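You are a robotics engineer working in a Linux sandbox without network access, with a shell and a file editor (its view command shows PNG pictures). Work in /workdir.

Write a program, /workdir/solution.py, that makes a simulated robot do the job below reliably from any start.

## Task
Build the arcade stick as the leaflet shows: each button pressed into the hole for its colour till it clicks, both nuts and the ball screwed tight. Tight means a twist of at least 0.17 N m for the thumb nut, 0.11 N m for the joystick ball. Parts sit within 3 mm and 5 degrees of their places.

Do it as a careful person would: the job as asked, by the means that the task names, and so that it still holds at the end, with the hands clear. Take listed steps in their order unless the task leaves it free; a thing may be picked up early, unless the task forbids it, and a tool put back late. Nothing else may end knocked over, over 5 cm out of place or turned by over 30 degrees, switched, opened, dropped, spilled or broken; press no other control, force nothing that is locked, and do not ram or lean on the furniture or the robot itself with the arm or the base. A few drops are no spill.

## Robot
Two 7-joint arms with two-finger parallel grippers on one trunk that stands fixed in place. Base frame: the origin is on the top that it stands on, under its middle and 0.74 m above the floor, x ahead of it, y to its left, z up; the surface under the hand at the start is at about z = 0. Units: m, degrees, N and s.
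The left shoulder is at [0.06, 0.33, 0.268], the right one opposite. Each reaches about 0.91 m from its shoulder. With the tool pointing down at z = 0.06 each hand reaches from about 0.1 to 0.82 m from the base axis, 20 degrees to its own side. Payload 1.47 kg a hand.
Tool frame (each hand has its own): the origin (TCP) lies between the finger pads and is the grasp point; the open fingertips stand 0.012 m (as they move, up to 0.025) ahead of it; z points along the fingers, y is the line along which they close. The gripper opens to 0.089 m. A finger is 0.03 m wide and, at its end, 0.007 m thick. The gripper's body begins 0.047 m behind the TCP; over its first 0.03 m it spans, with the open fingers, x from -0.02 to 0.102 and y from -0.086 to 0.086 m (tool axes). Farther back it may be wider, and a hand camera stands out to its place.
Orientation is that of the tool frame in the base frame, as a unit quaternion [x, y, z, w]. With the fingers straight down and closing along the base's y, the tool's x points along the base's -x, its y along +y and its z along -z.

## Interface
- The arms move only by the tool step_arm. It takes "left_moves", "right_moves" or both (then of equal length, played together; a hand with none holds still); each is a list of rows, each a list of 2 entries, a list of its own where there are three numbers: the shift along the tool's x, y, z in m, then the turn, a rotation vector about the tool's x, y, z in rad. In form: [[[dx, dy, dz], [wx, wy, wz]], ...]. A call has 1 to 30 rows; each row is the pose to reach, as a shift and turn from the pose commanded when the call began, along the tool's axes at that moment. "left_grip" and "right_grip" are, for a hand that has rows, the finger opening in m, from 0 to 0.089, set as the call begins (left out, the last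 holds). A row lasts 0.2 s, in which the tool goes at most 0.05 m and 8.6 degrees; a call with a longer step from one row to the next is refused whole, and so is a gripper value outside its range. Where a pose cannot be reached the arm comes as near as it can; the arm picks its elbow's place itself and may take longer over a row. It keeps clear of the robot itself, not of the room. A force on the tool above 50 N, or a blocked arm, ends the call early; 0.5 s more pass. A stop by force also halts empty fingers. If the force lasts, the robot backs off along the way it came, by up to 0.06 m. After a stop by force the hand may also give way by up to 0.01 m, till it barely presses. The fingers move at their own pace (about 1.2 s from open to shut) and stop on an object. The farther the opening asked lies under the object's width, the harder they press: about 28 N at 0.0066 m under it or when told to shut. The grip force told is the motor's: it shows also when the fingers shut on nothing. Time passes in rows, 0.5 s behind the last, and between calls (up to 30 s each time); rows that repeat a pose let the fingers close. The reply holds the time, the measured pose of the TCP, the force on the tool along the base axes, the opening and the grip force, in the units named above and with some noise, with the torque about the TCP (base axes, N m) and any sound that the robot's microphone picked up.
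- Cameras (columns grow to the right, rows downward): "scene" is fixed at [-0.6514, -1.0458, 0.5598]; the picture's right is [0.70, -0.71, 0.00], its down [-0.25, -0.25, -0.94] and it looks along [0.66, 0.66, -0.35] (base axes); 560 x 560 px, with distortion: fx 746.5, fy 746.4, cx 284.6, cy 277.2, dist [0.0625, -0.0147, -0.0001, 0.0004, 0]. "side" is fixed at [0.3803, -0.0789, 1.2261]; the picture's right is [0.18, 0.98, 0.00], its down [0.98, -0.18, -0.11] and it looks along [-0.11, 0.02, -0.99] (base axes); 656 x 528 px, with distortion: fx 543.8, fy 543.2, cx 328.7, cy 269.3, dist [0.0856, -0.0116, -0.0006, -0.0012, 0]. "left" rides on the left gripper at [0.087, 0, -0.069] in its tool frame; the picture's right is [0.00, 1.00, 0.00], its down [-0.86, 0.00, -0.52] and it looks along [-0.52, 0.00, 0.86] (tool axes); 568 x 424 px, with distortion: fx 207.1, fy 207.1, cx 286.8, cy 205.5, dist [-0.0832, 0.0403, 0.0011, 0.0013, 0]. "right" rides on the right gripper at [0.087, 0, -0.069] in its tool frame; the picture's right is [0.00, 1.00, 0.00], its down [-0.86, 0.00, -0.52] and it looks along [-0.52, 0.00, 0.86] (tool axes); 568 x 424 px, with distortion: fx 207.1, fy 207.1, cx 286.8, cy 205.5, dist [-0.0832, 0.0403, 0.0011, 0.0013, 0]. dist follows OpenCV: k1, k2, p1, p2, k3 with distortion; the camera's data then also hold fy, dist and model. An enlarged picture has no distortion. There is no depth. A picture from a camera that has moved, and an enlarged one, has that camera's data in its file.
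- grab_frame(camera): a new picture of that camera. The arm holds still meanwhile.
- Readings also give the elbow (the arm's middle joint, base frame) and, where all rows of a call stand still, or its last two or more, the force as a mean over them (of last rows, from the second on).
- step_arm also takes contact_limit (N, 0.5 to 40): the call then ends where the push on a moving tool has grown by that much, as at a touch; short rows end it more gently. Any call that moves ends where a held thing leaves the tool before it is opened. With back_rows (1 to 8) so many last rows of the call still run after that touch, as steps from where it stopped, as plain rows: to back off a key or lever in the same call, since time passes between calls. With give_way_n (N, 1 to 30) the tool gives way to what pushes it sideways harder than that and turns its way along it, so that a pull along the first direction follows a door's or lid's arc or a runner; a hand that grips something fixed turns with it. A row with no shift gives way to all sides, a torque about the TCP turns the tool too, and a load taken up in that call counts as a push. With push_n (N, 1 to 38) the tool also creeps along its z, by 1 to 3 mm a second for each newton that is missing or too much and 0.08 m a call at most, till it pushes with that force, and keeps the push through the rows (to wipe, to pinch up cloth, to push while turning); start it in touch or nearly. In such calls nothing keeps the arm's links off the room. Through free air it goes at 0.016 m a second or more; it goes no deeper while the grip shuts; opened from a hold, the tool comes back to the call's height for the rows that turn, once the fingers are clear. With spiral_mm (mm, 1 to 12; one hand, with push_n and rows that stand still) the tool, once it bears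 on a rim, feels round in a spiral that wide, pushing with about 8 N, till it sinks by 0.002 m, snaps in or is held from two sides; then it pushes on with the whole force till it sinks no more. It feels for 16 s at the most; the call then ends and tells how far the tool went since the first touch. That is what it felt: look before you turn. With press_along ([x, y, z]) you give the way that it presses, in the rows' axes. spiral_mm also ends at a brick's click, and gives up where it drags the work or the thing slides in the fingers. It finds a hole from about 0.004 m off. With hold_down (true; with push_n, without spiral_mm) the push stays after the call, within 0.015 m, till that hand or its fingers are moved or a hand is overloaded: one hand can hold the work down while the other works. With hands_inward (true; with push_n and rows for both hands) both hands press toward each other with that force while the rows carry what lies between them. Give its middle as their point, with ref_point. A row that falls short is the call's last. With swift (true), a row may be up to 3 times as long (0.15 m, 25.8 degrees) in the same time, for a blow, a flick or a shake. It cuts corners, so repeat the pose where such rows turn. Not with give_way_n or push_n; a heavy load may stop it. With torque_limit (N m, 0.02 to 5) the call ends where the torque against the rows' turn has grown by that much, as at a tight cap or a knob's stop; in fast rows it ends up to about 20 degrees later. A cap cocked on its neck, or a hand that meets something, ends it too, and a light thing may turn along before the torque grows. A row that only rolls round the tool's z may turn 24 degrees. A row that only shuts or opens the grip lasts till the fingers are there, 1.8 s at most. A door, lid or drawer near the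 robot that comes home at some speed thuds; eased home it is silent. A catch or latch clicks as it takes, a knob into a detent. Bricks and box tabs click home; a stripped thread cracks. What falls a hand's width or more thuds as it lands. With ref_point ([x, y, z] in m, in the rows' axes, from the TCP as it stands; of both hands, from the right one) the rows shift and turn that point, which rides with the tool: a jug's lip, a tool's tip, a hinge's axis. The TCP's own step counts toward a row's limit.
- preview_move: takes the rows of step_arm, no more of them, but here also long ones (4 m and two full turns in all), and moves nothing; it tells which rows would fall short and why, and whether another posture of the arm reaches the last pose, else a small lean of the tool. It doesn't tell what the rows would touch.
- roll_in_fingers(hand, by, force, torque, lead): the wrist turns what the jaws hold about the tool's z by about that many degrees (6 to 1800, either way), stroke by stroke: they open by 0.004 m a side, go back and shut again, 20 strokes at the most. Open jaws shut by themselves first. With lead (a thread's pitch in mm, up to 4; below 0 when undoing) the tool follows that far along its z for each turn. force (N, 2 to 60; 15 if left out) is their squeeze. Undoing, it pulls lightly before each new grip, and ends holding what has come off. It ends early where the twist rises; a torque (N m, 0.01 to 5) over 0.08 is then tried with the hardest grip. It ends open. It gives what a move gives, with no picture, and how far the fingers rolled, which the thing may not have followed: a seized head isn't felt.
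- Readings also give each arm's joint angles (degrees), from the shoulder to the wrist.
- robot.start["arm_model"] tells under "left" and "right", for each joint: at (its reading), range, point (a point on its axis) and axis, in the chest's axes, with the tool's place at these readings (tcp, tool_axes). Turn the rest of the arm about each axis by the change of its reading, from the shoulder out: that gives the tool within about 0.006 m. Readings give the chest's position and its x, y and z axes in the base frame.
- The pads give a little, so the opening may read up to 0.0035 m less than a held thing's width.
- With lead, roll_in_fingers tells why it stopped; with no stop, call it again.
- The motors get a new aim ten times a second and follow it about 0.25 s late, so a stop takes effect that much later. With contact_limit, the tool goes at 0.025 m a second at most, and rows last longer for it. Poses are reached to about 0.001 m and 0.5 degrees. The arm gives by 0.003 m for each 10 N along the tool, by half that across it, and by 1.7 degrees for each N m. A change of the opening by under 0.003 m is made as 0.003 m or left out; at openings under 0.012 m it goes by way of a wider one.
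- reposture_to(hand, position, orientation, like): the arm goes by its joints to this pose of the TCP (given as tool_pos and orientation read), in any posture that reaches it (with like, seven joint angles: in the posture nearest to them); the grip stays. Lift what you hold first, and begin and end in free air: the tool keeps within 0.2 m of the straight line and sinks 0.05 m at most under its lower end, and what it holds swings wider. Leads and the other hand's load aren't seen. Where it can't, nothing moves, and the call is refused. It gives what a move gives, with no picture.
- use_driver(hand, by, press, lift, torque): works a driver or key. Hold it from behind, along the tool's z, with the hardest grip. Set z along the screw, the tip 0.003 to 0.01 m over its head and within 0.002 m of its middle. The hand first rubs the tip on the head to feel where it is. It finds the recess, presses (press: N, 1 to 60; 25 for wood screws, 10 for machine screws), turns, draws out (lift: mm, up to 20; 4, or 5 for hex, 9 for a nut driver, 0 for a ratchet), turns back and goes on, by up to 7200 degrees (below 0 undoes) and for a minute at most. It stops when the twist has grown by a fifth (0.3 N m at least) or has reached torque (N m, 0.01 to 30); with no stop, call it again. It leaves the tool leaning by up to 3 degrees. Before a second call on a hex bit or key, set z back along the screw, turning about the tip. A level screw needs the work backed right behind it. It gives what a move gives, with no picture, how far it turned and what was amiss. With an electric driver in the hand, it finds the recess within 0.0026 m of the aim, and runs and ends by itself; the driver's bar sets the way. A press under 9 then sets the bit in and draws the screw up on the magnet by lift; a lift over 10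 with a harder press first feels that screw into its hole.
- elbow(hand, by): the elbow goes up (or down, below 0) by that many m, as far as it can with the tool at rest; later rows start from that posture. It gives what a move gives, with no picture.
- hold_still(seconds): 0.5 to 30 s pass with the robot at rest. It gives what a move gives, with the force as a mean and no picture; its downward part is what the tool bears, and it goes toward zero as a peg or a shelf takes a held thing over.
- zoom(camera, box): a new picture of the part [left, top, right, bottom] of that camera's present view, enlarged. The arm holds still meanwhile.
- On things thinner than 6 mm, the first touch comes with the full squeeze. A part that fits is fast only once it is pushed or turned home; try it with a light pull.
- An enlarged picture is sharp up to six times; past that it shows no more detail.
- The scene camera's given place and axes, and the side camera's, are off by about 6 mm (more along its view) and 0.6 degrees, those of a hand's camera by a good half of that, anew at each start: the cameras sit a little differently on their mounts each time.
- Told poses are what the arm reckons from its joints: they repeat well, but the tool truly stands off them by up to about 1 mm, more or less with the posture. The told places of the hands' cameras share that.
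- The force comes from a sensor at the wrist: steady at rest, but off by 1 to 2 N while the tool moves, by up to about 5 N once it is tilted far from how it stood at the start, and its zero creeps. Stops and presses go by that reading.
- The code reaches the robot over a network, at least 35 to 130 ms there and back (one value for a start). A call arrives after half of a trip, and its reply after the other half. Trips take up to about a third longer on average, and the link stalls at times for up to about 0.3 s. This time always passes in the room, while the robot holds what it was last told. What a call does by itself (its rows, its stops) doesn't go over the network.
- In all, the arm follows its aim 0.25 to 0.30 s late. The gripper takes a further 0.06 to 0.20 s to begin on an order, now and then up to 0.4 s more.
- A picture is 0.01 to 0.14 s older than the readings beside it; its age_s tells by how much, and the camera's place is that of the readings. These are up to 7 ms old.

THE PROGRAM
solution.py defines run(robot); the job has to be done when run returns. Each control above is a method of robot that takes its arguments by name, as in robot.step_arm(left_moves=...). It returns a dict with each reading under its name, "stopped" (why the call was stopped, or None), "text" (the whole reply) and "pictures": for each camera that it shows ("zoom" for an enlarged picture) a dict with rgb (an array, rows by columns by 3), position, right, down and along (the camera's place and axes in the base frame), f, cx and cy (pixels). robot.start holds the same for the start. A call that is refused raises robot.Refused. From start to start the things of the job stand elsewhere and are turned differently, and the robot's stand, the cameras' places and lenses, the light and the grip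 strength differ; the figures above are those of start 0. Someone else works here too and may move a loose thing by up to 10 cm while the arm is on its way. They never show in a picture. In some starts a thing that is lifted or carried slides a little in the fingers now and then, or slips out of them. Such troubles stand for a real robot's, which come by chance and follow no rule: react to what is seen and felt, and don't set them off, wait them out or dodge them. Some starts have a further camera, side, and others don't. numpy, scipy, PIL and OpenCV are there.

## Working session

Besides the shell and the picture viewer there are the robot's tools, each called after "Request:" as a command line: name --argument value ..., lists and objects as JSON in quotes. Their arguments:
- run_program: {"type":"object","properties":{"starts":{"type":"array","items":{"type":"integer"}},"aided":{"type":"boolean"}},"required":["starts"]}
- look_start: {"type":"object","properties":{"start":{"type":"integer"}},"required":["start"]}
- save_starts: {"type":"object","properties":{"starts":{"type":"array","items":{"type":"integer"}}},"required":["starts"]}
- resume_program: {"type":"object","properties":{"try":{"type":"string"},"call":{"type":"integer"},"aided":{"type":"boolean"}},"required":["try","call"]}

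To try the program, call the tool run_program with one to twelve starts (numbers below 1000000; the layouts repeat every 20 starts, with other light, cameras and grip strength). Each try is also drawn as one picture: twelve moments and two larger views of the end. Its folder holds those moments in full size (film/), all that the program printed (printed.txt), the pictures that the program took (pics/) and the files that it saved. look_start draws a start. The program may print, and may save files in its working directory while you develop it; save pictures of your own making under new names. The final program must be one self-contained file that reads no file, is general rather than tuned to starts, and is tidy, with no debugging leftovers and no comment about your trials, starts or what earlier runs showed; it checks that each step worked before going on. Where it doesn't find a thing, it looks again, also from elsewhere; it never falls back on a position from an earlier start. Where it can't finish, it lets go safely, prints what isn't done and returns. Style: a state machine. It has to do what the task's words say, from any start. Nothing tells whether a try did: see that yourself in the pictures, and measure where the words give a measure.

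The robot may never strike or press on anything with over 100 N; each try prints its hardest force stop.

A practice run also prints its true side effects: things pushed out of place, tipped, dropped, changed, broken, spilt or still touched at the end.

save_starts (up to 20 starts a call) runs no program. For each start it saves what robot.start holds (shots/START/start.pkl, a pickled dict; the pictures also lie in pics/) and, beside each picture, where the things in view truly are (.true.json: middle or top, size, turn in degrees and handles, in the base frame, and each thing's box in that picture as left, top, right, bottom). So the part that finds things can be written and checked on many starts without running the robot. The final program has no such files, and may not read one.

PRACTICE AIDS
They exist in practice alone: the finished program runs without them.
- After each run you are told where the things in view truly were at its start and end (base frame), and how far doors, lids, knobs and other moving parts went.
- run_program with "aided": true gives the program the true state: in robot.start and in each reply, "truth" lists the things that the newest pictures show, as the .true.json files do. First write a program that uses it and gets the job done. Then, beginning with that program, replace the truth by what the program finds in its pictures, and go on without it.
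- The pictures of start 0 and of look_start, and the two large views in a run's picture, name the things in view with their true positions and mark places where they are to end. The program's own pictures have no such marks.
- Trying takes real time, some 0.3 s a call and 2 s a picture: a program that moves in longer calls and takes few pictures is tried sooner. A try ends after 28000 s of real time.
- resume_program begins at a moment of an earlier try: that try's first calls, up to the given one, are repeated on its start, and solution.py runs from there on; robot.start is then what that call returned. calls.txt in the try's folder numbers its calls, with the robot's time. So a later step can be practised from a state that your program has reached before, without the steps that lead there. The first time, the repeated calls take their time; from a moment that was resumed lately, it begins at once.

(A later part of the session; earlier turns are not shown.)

Request:
resume_program --try "011_start25" --call 84

```text
start 25: the program ran to its end; ended at 371 s after 212 calls; force stops 0; side effects: none; picture: runs/012_start25/film.png
truly, at the start (base frame, m): circuit board middle [0.448, 0.173, 0.018], turned 166.0 degrees; joystick unit middle [0.407, 0.025, 0.039], turned 130.0 degrees; button panel middle [0.226, 0.211, 0.026], turned -100.0 degrees; shaft sleeve middle [0.502, -0.367, 0.015], turned -168.0 degrees; dust washer middle [0.404, -0.475, 0.019], turned -90.0 degrees; thumb nut middle [0.156, -0.484, 0.007], turned 28.0 degrees; thumb nut middle [0.484, -0.001, 0.007], turned -60.0 degrees; orange arcade button middle [0.445, -0.131, 0.015], turned 175.0 degrees; teal arcade button middle [0.375, -0.195, 0.015], turned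 -122.0 degrees; white arcade button middle [0.274, -0.311, 0.015], turned 132.0 degrees; purple arcade button middle [0.234, -0.59, 0.015], turned 36.0 degrees; teal arcade button middle [0.13, -0.239, 0.015], turned 89.0 degrees; purple arcade button middle [0.469, -0.296, 0.015], turned 174.0 degrees; orange arcade button middle [0.19, -0.375, 0.015], turned 162.0 degrees; white arcade button middle [-0.009, -0.427, 0.015], turned 128.0 degrees; start button middle [0.4, -0.071, 0.015], turned 77.0 degrees
truly, at the end (base frame, m): circuit board middle [0.249, -0.14, 0.018], turned -90.0 degrees; joystick unit middle [0.241, -0.019, 0.051], turned 180.0 degrees; button panel middle [0.272, 0.207, 0.026], turned -116.0 degrees; shaft sleeve middle [0.502, -0.367, 0.015], turned -168.0 degrees; dust washer middle [0.404, -0.475, 0.019], turned -90.0 degrees; thumb nut middle [0.156, -0.484, 0.007], turned 28.0 degrees; thumb nut middle [0.484, -0.001, 0.007], turned -60.0 degrees; orange arcade button middle [0.445, -0.131, 0.015], turned 175.0 degrees; teal arcade button middle [0.375, -0.195, 0.015], turned -122.0 degrees; white arcade button middle [0.274, -0.311, 0.015], turned 132.0 degrees; purple arcade button middle [0.234, -0.59, 0.015], turned 36.0 degrees; teal arcade button middle [0.13, -0.239, 0.015], turned 89.0 degrees; purple arcade button middle [0.469, -0.296, 0.015], turned 174.0 degrees; orange arcade button middle [0.19, -0.375, 0.015], turned 162.0 degrees; white arcade button middle [-0.009, -0.427, 0.015], turned 128.0 degrees; start button middle [0.4, -0.071, 0.015], turned 77.0 degrees
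(-15, 5) (61, -20) 45 8 0 ok z 27.8 w 51.3 49.3 Fz 3.7 up 2.1 [-0.3  2.6 -6.4] tilt 3.4 yaw -1.1 w 48.7
(-15, 5) (61, -20) 45 4 0 ok z 28.0 w 49.3 48.7 Fz 2.0 up 0.5 [-0.   2.  -1.6] tilt 1.3 yaw -1.3 w 48.4
(-15, 5) (61, -20) 45 5 0 ok z 27.7 w 49.6 38.0 Fz 2.6 up 1.1 LOST
(-15, 5) (61, -20) 45 6 0 ok z 28.0 w 49.9 20.0 Fz 3.3 up 1.6 LOST
(-15, 5) (61, -20) 45 7 0 ok z 27.9 w 50.5 48.7 Fz 4.4 up 1.8 [-0.2  2.8 -5.6] tilt 3.9 yaw -1.3 w 48.7
(-15, 5) (61, -20) 45 8 0 ok z 28.0 w 51.3 49.3 Fz 5.2 up 1.4 [-0.2  2.6 -5.8] tilt 3.8 yaw -1.0 w 49.3
(-15, 5) (61, -20) 45 9 0 ok z 27.7 w 52.5 52.5 Fz 2.8 up 1.1 [ 0.4  1.1 -0.8] tilt 0.3 yaw 0.2 w 52.5
(-15, 5) (61, -20) 45 10 0 ok z 27.8 w 52.8 52.8 Fz 4.0 up 1.5 [ 0.4  1.3 -1.4] tilt 0.5 yaw 0.4 w 52.8
(-15, 5) (61, -20) 45 11 0 ok z 27.8 w 53.6 53.6 Fz 3.8 up 1.6 [ 0.1  1.2 -1.4] tilt 0.6 yaw 0.3 w 53.6
(-15, 5) (61, -20) 45 12 0 ok z 27.8 w 54.5 54.5 Fz 4.1 up 1.9 [ 0.1  1.1 -1.8] tilt 0.8 yaw 0.7 w 54.5
(-15, 5) (61, -20) 35 5 0 ok z 28.0 w 49.6 49.3 Fz 2.2 up 1.3 [ 0.6  2.5 -2.2] tilt 2.0 yaw -1.0 w 49.3
(-15, 5) (61, -20) 35 8 0 ok z 28.4 w 51.6 48.7 Fz 2.5 up 1.3 [ 0.8  4.8 -6.5] tilt 3.2 yaw -2.1 w 48.7
(-15, 5) (61, -20) 25 5 0 ok z 28.5 w 51.3 49.9 Fz 1.7 up 0.3 [ 1.3  4.1 -3. ] tilt 5.7 yaw -0.7 w 48.4
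(-15, 5) (61, -20) 25 7 0 ok z 28.2 w 51.6 51.3 Fz 3.6 up 1.4 LOST
(-15, 5) (61, -20) 55 5 0 ok z 30.8 w 0.0 0.0 Fz 2.3 up 0.9 [-3.2  0.3 -0.7] tilt 4.0 yaw 2.3 w 0.0
(-15, 5) (61, -20) 55 8 0 ok z 29.2 w 0.0 0.0 Fz -0.1 up 7.7 [-0.5  2.4 -5. ] tilt 5.0 yaw -0.8 w 0.0
(-15, 5) (23, -20) 45 4 0 ok z 27.8 w 15.1 15.1 Fz 0.9 up 0.7 [-0.6  0.3 -1.4] tilt 2.9 yaw 4.2 w 14.5
(-15, 5) (23, -20) 45 6 0 ok z 27.8 w 15.9 15.7 Fz 1.6 up 0.6 [ 0.   1.  -1.2] tilt 0.9 yaw 2.0 w 15.7
(-15, 5) (23, -20) 45 8 0 ok z 27.9 w 17.1 16.8 Fz 1.8 up 0.7 [ 0.4  1.  -0.9] tilt 0.3 yaw -0.8 w 16.8
(-15, 5) (23, -20) 45 10 0 ok z 27.8 w 18.0 18.0 Fz 2.8 up 1.5 [ 0.6  1.  -1.8] tilt 0.7 yaw -2.0 w 18.0
```

```bash
cd /workdir && ls && wc -l src/*.py *.py
```

```text
base.py
build.py
cam.py
dev.py
dev_head.py
exp.py
exp_full1.py
m1.py
m2.py
measure.py
mkexp.sh
mont.py
my
off.py
pics
plot.py
runs
shots
solution.py
src
start0
truths.py
   411 src/s1_geom.py
   115 src/s2_models.py
   171 src/s3_arm.py
   109 src/s4_see.py
    49 base.py
    17 build.py
    15 cam.py
    48 dev.py
    39 dev_head.py
    45 exp.py
    77 exp_full1.py
    25 m1.py
    42 m2.py
    38 measure.py
    16 mont.py
    25 off.py
    22 plot.py
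   899 solution.py
     8 truths.py
  2171 total
```

```bash
cd /workdir && cat src/s1_geom.py src/s2_models.py
```

```text
"""Builds the arcade stick that the leaflet shows, with two arms and their hand cameras."""
from dataclasses import dataclass

import cv2
import numpy as np
from scipy.optimize import least_squares
from scipy.spatial.transform import Rotation

MM = 0.001
UP = np.array([0.0, 0.0, 1.0])


# ---------------------------------------------------------------- geometry

def rotation(vector):
    return cv2.Rodrigues(np.array(vector, float))[0]


def rotation_vector(matrix):
    return Rotation.from_matrix(matrix).as_rotvec()


def about_z(degrees):
    return rotation([0, 0, np.radians(degrees)])


def wrap(degrees, period=360.0):
    return (degrees + period / 2) % period - period / 2


def heading(vector):
    return np.degrees(np.arctan2(vector[1], vector[0]))


def unit(vector):
    return vector / np.maximum(np.linalg.norm(vector, axis=-1, keepdims=True), 1e-12)


def gap(a, b):
    """Distance between two points as seen from above."""
    return float(np.hypot(a[0] - b[0], a[1] - b[1]))


class Pose:
    """A place p and a rotation R; pose @ pose composes, pose(points) maps points."""

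    def __init__(self, p=(0, 0, 0), R=None):
        self.p = np.array(p, float)
        self.R = np.eye(3) if R is None else np.array(R, float)

    def __matmul__(self, other):
        return Pose(self(other.p), self.R @ other.R)

    def __call__(self, points):
        return np.asarray(points, float) @ self.R.T + self.p

    def inverse(self):
        return Pose(-self.R.T @ self.p, self.R.T)

    def nudged(self, twist):
        """Shifted and turned along its own axes."""
        return self @ Pose(twist[:3], rotation(twist[3:]))

    def shifted(self, shift):
        return Pose(self.p + shift, self.R)

    def raised(self, height):
        return self.shifted(UP * height)

    @property
    def yaw(self):
        return heading(self.R[:, 0])

    @property
    def tilt(self):
        return np.degrees(np.arccos(np.clip(self.R[2, 2], -1, 1)))


def flat(x, y, z=0.0, yaw=0.0):
    return Pose([x, y, z], about_z(yaw))


# ---------------------------------------------------------------- solids and their outlines

@dataclass
class Edges:
    """Points on the outline of a model, with tangents and directions that lead out of it."""
    points: np.ndarray
    tangents: np.ndarray
    outward: np.ndarray
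    contrast: object = None
    valid: np.ndarray = None

    def where(self, keep):
        self.valid = keep if self.valid is None else self.valid & keep
        return self

    def shown_by(self, contrast):
        self.contrast = contrast
        return self


class Prism:
    """An upright solid, or hole, between the heights z0 and z1."""
    z0 = z1 = 0.0

    def rim(self):
        raise NotImplementedError

    def span(self, start, direction):
        raise NotImplementedError

    def hit(self, start, direction, near=-np.inf, far=np.inf):
        """Whether the lines start + t * direction meet it for t between near and far."""
        direction = np.where(np.abs(direction) < 1e-9, 1e-9, direction)
        a, b = (self.z0 - start[..., 2]) / direction[..., 2], (self.z1 - start[..., 2]) / direction[..., 2]
        enter, leave = self.span(start, direction)
        enter = np.maximum(np.maximum(enter, np.minimum(a, b)), near)
        return enter < np.minimum(np.minimum(leave, np.maximum(a, b)), far)

    def ring(self, z, hole=False):
        xy, normal = self.rim()
        points = np.column_stack([xy, np.broadcast_to(z, len(xy))])
        outward = np.column_stack([normal, np.zeros(len(xy))]) * (-1 if hole else 1)
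        return Edges(points, np.cross(UP, outward), outward)

    def outline(self, eye, hole=False):
        """Its silhouette from an eye above: the foot of walls that face the eye, else their top."""
        xy, normal = self.rim()
        facing = np.sum(normal * (eye[:2] - xy), axis=1) * (-1 if hole else 1) > 0
        edges = self.ring(np.where(facing, self.z0, self.z1), hole)
        if hole:
            ray = eye - edges.points
            for z in (self.z0, self.z1):
                crossing = edges.points + ray * ((z - edges.points[:, 2]) / ray[:, 2])[:, None]
                edges.where(self.covers(crossing, 0.01 * MM))
        return edges


class Box(Prism):
    def __init__(self, x, y, length, width, z0, z1, count=12):
        self.centre, self.half = np.array([x, y]), np.array([length, width]) / 2
        self.z0, self.z1, self.count = z0, z1, count

    def covers(self, points, margin=0.0):
        return np.all(np.abs(points[..., :2] - self.centre) < self.half + margin, axis=-1)

    def rim(self):
        counts = self.count if isinstance(self.count, tuple) else (self.count, self.count)
        xy, normal = [], []
        for side in np.array([[0, 1], [0, -1], [1, 0], [-1, 0]], float):
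            n = counts[0 if side[0] == 0 else 1]
            along = ((np.arange(n) + 0.5) / n * 2 - 1) * 0.94
            xy.append(self.centre + (side + np.outer(along, side[::-1])) * self.half)
            normal.append(np.tile(side, (n, 1)))
        return np.concatenate(xy), np.concatenate(normal)

    def span(self, start, direction):
        a = (self.centre - self.half - start[..., :2]) / direction[..., :2]
        b = (self.centre + self.half - start[..., :2]) / direction[..., :2]
        return np.minimum(a, b).max(axis=-1), np.maximum(a, b).min(axis=-1)


class Cylinder(Prism):
    def __init__(self, x, y, diameter, z0, z1, count=32):
        self.centre, self.radius = np.array([x, y]), diameter / 2
        self.z0, self.z1, self.count = z0, z1, count

    def covers(self, points, margin=0.0):
        return np.linalg.norm(points[..., :2] - self.centre, axis=-1) < self.radius + margin

    def rim(self):
        angle = (np.arange(self.count) + 0.5) * 2 * np.pi / self.count
        normal = np.column_stack([np.cos(angle), np.sin(angle)])
        return self.centre + self.radius * normal, normal

    def span(self, start, direction):
        offset, d = start[..., :2] - self.centre, direction[..., :2]
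        a = np.sum(d * d, axis=-1)
        middle = -np.sum(offset * d, axis=-1) / a
        square = middle ** 2 - (np.sum(offset * offset, axis=-1) - self.radius ** 2) / a
        half = np.sqrt(np.abs(square)) * np.sign(square)
        return middle - half, middle + half

    def flanks(self, eye, count=8):
        """The two straight sides of its silhouette."""
        to_eye = eye[:2] - self.centre
        distance = np.linalg.norm(to_eye)
        angle = np.arctan2(to_eye[1], to_eye[0]) + np.repeat([1, -1], count) * np.arccos(min(1, self.radius / distance))
        outward = np.column_stack([np.cos(angle), np.sin(angle), np.zeros(2 * count)])
        z = np.tile(self.z0 + (self.z1 - self.z0) * (np.arange(count) + 0.5) / count, 2)
        points = np.column_stack([self.centre + self.radius * outward[:, :2], z])
        return Edges(points, np.tile(UP, (2 * count, 1)), outward).where(np.full(2 * count, distance > 1.2 * self.radius))


def hidden(points, eye, solids):
    result = np.zeros(points.shape[:-1], bool)
    for solid in solids:
        result |= solid.hit(points, eye - points, 1e-3, 1.0)
    return result


def silhouette(solids, eye, contrast):
    """The joint outline of upright solids."""
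    groups = []
    for solid in solids:
        groups.append(solid.outline(eye))
        if isinstance(solid, Cylinder):
            groups.append(solid.flanks(eye, max(2, min(10, int((solid.z1 - solid.z0) / (2 * MM))))))
        for edges in groups[-2 if isinstance(solid, Cylinder) else -1:]:
            for other in solids:
                if other is not solid:
                    for lead in (0.0, 0.5 * MM):
                        beside = edges.points + edges.outward * lead
                        edges.where(~other.hit(beside, eye - beside))
    return [edges.shown_by(contrast) for edges in groups]


# ---------------------------------------------------------------- the gripper and its camera

OPEN = 0.089
FINGER_WIDTH = 32 * MM
FINGER_THICKNESS = 7 * MM
CAMERA_IN_TOOL = Pose([0.087, 0, -0.069], np.array([[0, 1, 0], [-0.8565, 0, -0.5161], [-0.5161, 0, 0.8565]]).T)


def fingertips(opening):
    """How far the fingertips stand ahead of the TCP: they swing on links 55 mm long."""
    return np.sqrt(0.055 ** 2 - (opening / 2 - 0.009) ** 2) - 0.030


def gripper_solids(opening):
    """What may hide things from the hand's own camera, in the tool frame."""
    tip = fingertips(opening)
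    solids = [Box(0, 0, 0.078, 0.112, -0.2, -0.041)]
    for side in (1, -1):
        solids.append(Box(0, side * (opening / 2 + 4 * MM), FINGER_WIDTH + 3 * MM, 10 * MM, -0.05, tip + 1.2 * MM))
        solids.append(Box(0, side * (opening / 2 + 9 * MM), 20 * MM, 14 * MM, -0.05, tip - 5 * MM))
        solids.append(Box(0, side * (opening / 2 + 22 * MM), 30 * MM, 48 * MM, -0.08, tip - 35 * MM))
    return solids


class View:
    """One picture of a hand camera. mount is the camera's measured offset from its told pose."""

    def __init__(self, picture, opening, mount=np.zeros(6), gains=np.ones(3)):
        self.raw = np.asarray(picture["rgb"], np.float32)
        self.rgb = self.raw * np.float32(gains)
        self.size = np.array(self.raw.shape[1::-1])
        axes = np.array([picture["right"], picture["down"], picture["along"]], float).T
        self.told = Pose(picture["position"], Rotation.from_matrix(axes).as_matrix())
        self.pose = self.told.nudged(mount)
        self.tool = self.told @ CAMERA_IN_TOOL.inverse()
        self.focal = np.array([picture["f"], picture.get("fy", picture["f"])], float)
        self.centre = np.array([picture["cx"], picture["cy"]], float)
        self.dist = np.array(picture.get("dist", np.zeros(5)), float)
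        self.opening = opening

    def pixels(self, local):
        """Pixels of points that are given in the camera's frame."""
        depth = np.maximum(local[..., 2], 1e-4)
        x, y = local[..., 0] / depth, local[..., 1] / depth
        if self.dist.any():
            k1, k2, p1, p2, k3 = self.dist
            r2 = np.minimum(x * x + y * y, 6.0)
            k = 1 + r2 * (k1 + r2 * (k2 + r2 * k3))
            x, y = (x * k + 2 * p1 * x * y + p2 * (r2 + 2 * x * x), y * k + p1 * (r2 + 2 * y * y) + 2 * p2 * x * y)
        return np.stack([x, y], axis=-1) * self.focal + self.centre

    def project(self, points):
        return self.pixels(self.pose.inverse()(points))

    def on_plane(self, pixels, z):
        """Where the rays through these pixels meet the level plane at height z."""
        pixels = np.asarray(pixels, float)
        xy = (pixels.reshape(-1, 1, 2) - self.centre) / self.focal
        if self.dist.any():
            xy = cv2.undistortPoints(xy, np.eye(3), self.dist)
        rays = np.column_stack([xy[:, 0], np.ones(len(xy))]) @ self.pose.R.T
        points = self.pose.p + rays * ((z - self.pose.p[2]) / np.minimum(rays[:, 2], -1e-3))[:, None]
        return points.reshape(pixels.shape[:-1] + (3,))

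    def sees(self, points, margin=2.0):
        """Whether points lie within the picture and clear of the gripper."""
        pixels = self.project(points)
        inside = np.all((pixels > margin) & (pixels < self.size - 1 - margin), axis=-1)
        to_tool = self.tool.inverse()
        return inside & ~hidden(to_tool(points), to_tool(self.pose.p), gripper_solids(self.opening))

    def colours(self, pixels):
        pixels = np.asarray(pixels, np.float32)
        grid = pixels.reshape(len(pixels), -1, 2)
        found = cv2.remap(self.rgb, grid[..., 0], grid[..., 1], cv2.INTER_LINEAR, borderMode=cv2.BORDER_REPLICATE)
        return found.reshape(pixels.shape[:-1] + (3,))


# ---------------------------------------------------------------- fitting a model to pictures

@dataclass
class Match:
    """Model points of one view and the picture edges that they belong to."""
    view: View
    points: np.ndarray
    pixels: np.ndarray
    normals: np.ndarray
    scale: np.ndarray
    found: np.ndarray
    index: np.ndarray

    def errors(self, camera_from_model):
        now = self.view.pixels(camera_from_model(self.points))
        return np.sum((now - self.pixels) * self.normals, axis=1)


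def match_edges(view, pose, groups, reach, blockers=()):
    """Looks across each outline point, up to reach metres either way, for the edge in the picture."""
    parts, first = [], 0
    for edges in groups:
        points = pose(edges.points)
        keep = view.sees(points) & (True if edges.valid is None else edges.valid)
        for frame, solids in blockers:
            into = frame.inverse()
            keep &= ~hidden(into(points), into(view.pose.p), solids)
        index = np.flatnonzero(keep)
        first += len(points)
        if not len(index):
            continue
        points = points[index]
        pixels = view.project(points)
        along = unit(view.project(points + edges.tangents[index] @ pose.R.T * 1e-4) - pixels)
        normals = along[:, ::-1] * [1, -1]
        out = np.sum((view.project(points + edges.outward[index] @ pose.R.T * 1e-4) - pixels) * normals, axis=1)
        normals *= np.where(out < 0, -1, 1)[:, None]
        scale = view.focal[0] / view.pose.inverse()(points)[:, 2]
        half = int(np.clip(reach * np.median(scale), 2, 80))
        steps = np.arange(-half - 4, half + 5.0)
        line = pixels[:, None] + steps[None, :, None] * normals[:, None]
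        profile = sum(view.colours(line + along[:, None] * shift) for shift in (-2, -1, 0, 1, 2)) / 5
        level = edges.contrast(profile)
        drop = (level[:, 2:-6] + level[:, 3:-5] - level[:, 5:-3] - level[:, 6:-2]) / 2
        best = np.argmax(drop * np.exp(-0.5 * (steps[4:-4] / (half + 1)) ** 2), axis=1)
        rows = np.arange(len(best))[:, None]
        around = profile[rows, best[:, None] + np.arange(1, 8)]
        change = around[:, :2].mean(axis=1) - around[:, -2:].mean(axis=1)
        slope = np.maximum(np.einsum("nkc,nc->nk", around[:, :-1] - around[:, 1:], change), 0)
        slope = np.maximum(slope - 0.25 * slope.max(axis=1, keepdims=True), 0) + 1e-6
        offset = steps[4:-4][best] + slope @ np.arange(-2.5, 3) / slope.sum(axis=1)
        found = drop[rows[:, 0], best] > 1.0
        parts.append((edges.points[index], pixels + offset[:, None] * normals, normals, scale, found,
                      index + first - len(edges.points)))
    if not parts:
        return Match(view, np.zeros((0, 3)), np.zeros((0, 2)), np.zeros((0, 2)), np.zeros(0), np.zeros(0, bool),
                     np.zeros(0, int))
    return Match(view, *(np.concatenate(column) for column in zip(*parts)))


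def solve(errors, start, sigma, noise):
    """Robust Gauss-Newton for the parameters whose sigma, the prior's width round zero, is not 0."""
    x, free = np.array(start, float), np.flatnonzero(sigma)
    for _ in range(4):
        e = errors(x)
        jacobian = np.column_stack([(errors(x + np.eye(len(x))[i] * 1e-5) - e) / 1e-5 for i in free])
        weight = 1 / (1 + (e / noise) ** 2) ** 1.5 / noise ** 2
        prior = 1 / sigma[free] ** 2
        normal = jacobian.T @ (jacobian * weight[:, None]) + np.diag(prior)
        x[free] -= np.linalg.solve(normal, jacobian.T @ (weight * e) + prior * x[free])
    return x


def freedom(shift=(10, 10, 0), turn=(0, 0, 10)):
    """How far a pose may be off along and about its own axes, in mm and degrees."""
    return np.concatenate([np.array(shift) * MM, np.radians(turn)])


@dataclass
class Fit:
    pose: Pose
    support: float
    count: int
    mount: np.ndarray = None


def fit_model(model, guess, views, sigma, reach=4 * MM, blockers=(), mount=None):
    """Moves the model till its outline lies on the edges in the views; support is the share that does.

    Given a first guess of mount, the offset of the camera on its mount, that is fitted too."""
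    calibrate = mount is not None
    sigma = np.concatenate([sigma, freedom((6, 6, 6), (0.7, 0.7, 0.7)) * calibrate])
    x = np.concatenate([np.zeros(6), mount if calibrate else np.zeros(6)])
    reaches = [reach * 0.6 ** k for k in range(12) if reach * 0.6 ** k > 0.7 * MM] + [0.7 * MM] * 2

    def cameras(x):
        return [view.told.nudged(x[6:]) if calibrate else view.pose for view in views]

    def errors(x, found_only=True):
        pose = guess.nudged(x[:6])
        each = [m.errors(camera.inverse() @ pose) for m, camera in zip(matches, cameras(x))]
        return np.concatenate([e[m.found] if found_only else np.where(m.found, e, np.inf) for e, m in zip(each, matches)])

    for reach in reaches:
        pose = guess.nudged(x[:6])
        for view, camera in zip(views, cameras(x)):
            view.pose = camera
        matches = [match_edges(view, pose, model(pose.inverse()(view.pose.p)), reach, blockers) for view in views]
        if sum(m.found.sum() for m in matches) < 8:
            return Fit(guess, 0.0, 0)
        scale = np.concatenate([m.scale[m.found] for m in matches])
        x = solve(errors, x, sigma, np.maximum(0.4 * reach * scale, 0.7))
    scale = np.concatenate([m.scale for m in matches])
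    close = np.abs(errors(x, False)) < np.maximum(0.35 * MM * scale, 1.0)
    return Fit(guess.nudged(x[:6]), float(close.mean()), int(close.sum()), x[6:])


# ---------------------------------------------------------------- what tells a part from its background
# Each contrast is higher on the part, and scaled so that a step of 1 is the weakest true edge.

TABLE_RGB = np.array([160.0, 132.0, 92.0])
HUES = {"wood": (0.17, 0.01), "grey": (0.02, 0.005), "orange": (0.44, -0.025), "red": (0.40, -0.18),
        "teal": (-0.24, 0.14), "green": (-0.04, 0.20), "navy": (-0.15, -0.03), "purple": (-0.08, -0.15)}


def chroma(rgb):
    """Warmth and greenness, which don't change with shade."""
    return rgb @ np.float32([[1, -0.5], [0, 1], [-1, -0.5]]) / (rgb.sum(axis=-1, keepdims=True) + 12)


def hue_masks(rgb):
    nearest = np.argmin(np.linalg.norm(chroma(rgb)[..., None, :] - np.float32(list(HUES.values())), axis=-1), axis=-1)
    return {name: nearest == k for k, name in enumerate(HUES)}


def tinted(name):
    return lambda rgb: -np.linalg.norm(chroma(rgb) - HUES[name], axis=-1) / 0.04


def grey(rgb):
    return -chroma(rgb)[..., 0] / 0.02


def bright(rgb):
    return np.log(rgb.mean(axis=-1) + 8) / 0.06


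def dark(rgb):
    return -bright(rgb)


def darkest(rgb):
    """Like dark, but blind to the edges of shadows next to a black part."""
    level = dark(rgb)
    return np.maximum(level, level.max(axis=-1, keepdims=True) - 8)


# ---------------------------------------------------------------- the kit
# The case and the panel share their axes: x runs from the joystick to the buttons, y toward START.

def box(x, y, length, width, z0, z1, count=12):
    return Box(*np.array([x, y, length, width, z0, z1]) * MM, count)


def cylinder(x, y, diameter, z0, z1, count=32):
    return Cylinder(*np.array([x, y, diameter, z0, z1]) * MM, count)


SHAFT_AT = (-85, -8)
STUDS_AT = [(-122, 62), (122, -62)]
START_AT = (-35, 52)
BUTTONS_AT = [(-15, 5), (23, 20), (61, 20), (99, 14), (-15, -35), (23, -20), (61, -20), (99, -26)]
FLOOR_Z, RAIL_Z, RIM_Z, PANEL_Z, STUD_Z = 8, 9.5, 46, 50, 60

CASE = box(0, 0, 280, 160, 0, RIM_Z, (30, 16))
CASE_INSIDE = box(0, 0, 268, 148, FLOOR_Z, RIM_Z, (30, 16))
POSTS = [cylinder(*at, 16, FLOOR_Z, RIM_Z) for at in STUDS_AT]
RAILS = [box(40, y, 140.6, 4.7, FLOOR_Z, RAIL_Z, (20, 1)) for y in (18.5, -29.5)]
POCKET = box(*SHAFT_AT, 61.4, 61.4, FLOOR_Z, 17, 10)
POCKET_INSIDE = box(*SHAFT_AT, 55, 55, FLOOR_Z, 17, 10)


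def over_the_rim(edges, eye):
    """Keeps the edges inside the case that its walls don't hide."""
    ray = eye - edges.points
    crossing = edges.points + ray * ((CASE.z1 - edges.points[:, 2]) / ray[:, 2])[:, None]
    return edges.where(CASE_INSIDE.covers(crossing, -2 * MM) & ~hidden(edges.points, eye, POSTS))


def case_model(eye):
    rim = CASE.ring(CASE.z1)
    rim.where(np.sum(rim.outward * (eye - rim.points), axis=1) < 0)
    black = [POCKET.outline(eye), POCKET_INSIDE.outline(eye, True)] + [rail.outline(eye) for rail in RAILS]
    return ([rim.shown_by(grey), CASE_INSIDE.ring(CASE.z1, True).shown_by(bright)]
            + [over_the_rim(edges, eye).shown_by(darkest) for edges in black])


PLATE = box(0, 0, 280, 160, -4, 0, (30, 18))
HOLES = {at: cylinder(*at, size, -4, 0, int(size)) for size, places in
         ((30.2, BUTTONS_AT), (24, [START_AT]), (22, [SHAFT_AT]), (7.5, STUDS_AT)) for at in places}


def panel_model(eye):
    """The panel's frame lies in its upper face."""
    return [edges.shown_by(tinted("navy"))
            for edges in [PLATE.outline(eye)] + [hole.outline(eye, True) for hole in HOLES.values()]]


CARD = box(0, 0, 144, 76, 0, 1.6, (24, 14))
CARD_HOLES = [cylinder(x, 28, 6, 0, 1.6, 16) for x in (-62, 62)]
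BLOCK = box(0, 0, 32, 16, 1.6, 13.6, (8, 4))


def board_model(eye):
    green = tinted("green")
    card = [CARD.outline(eye)] + [hole.outline(eye, True) for hole in CARD_HOLES]
    return ([edges.where(~hidden(edges.points, eye, [BLOCK])).shown_by(green) for edges in card]
            + [BLOCK.outline(eye).shown_by(lambda rgb: -green(rgb))])


BODY = box(0, 0, 54, 54, 0, 36.5, 14)
SHAFT = [cylinder(0, 0, 9, 36.5, 69), cylinder(0, 0, 6, 69, 78)]


def joystick_model(eye):
    """A black box with a metal top."""
    top = BODY.ring(BODY.z1)
    front = np.sum(top.outward * (eye - top.points), axis=1) > 0
    back = BODY.ring(BODY.z1).where(~front & ~hidden(top.points, eye, SHAFT))
    return [top.where(front).shown_by(bright), back.shown_by(grey), BODY.outline(eye).where(front).shown_by(darkest)]
```

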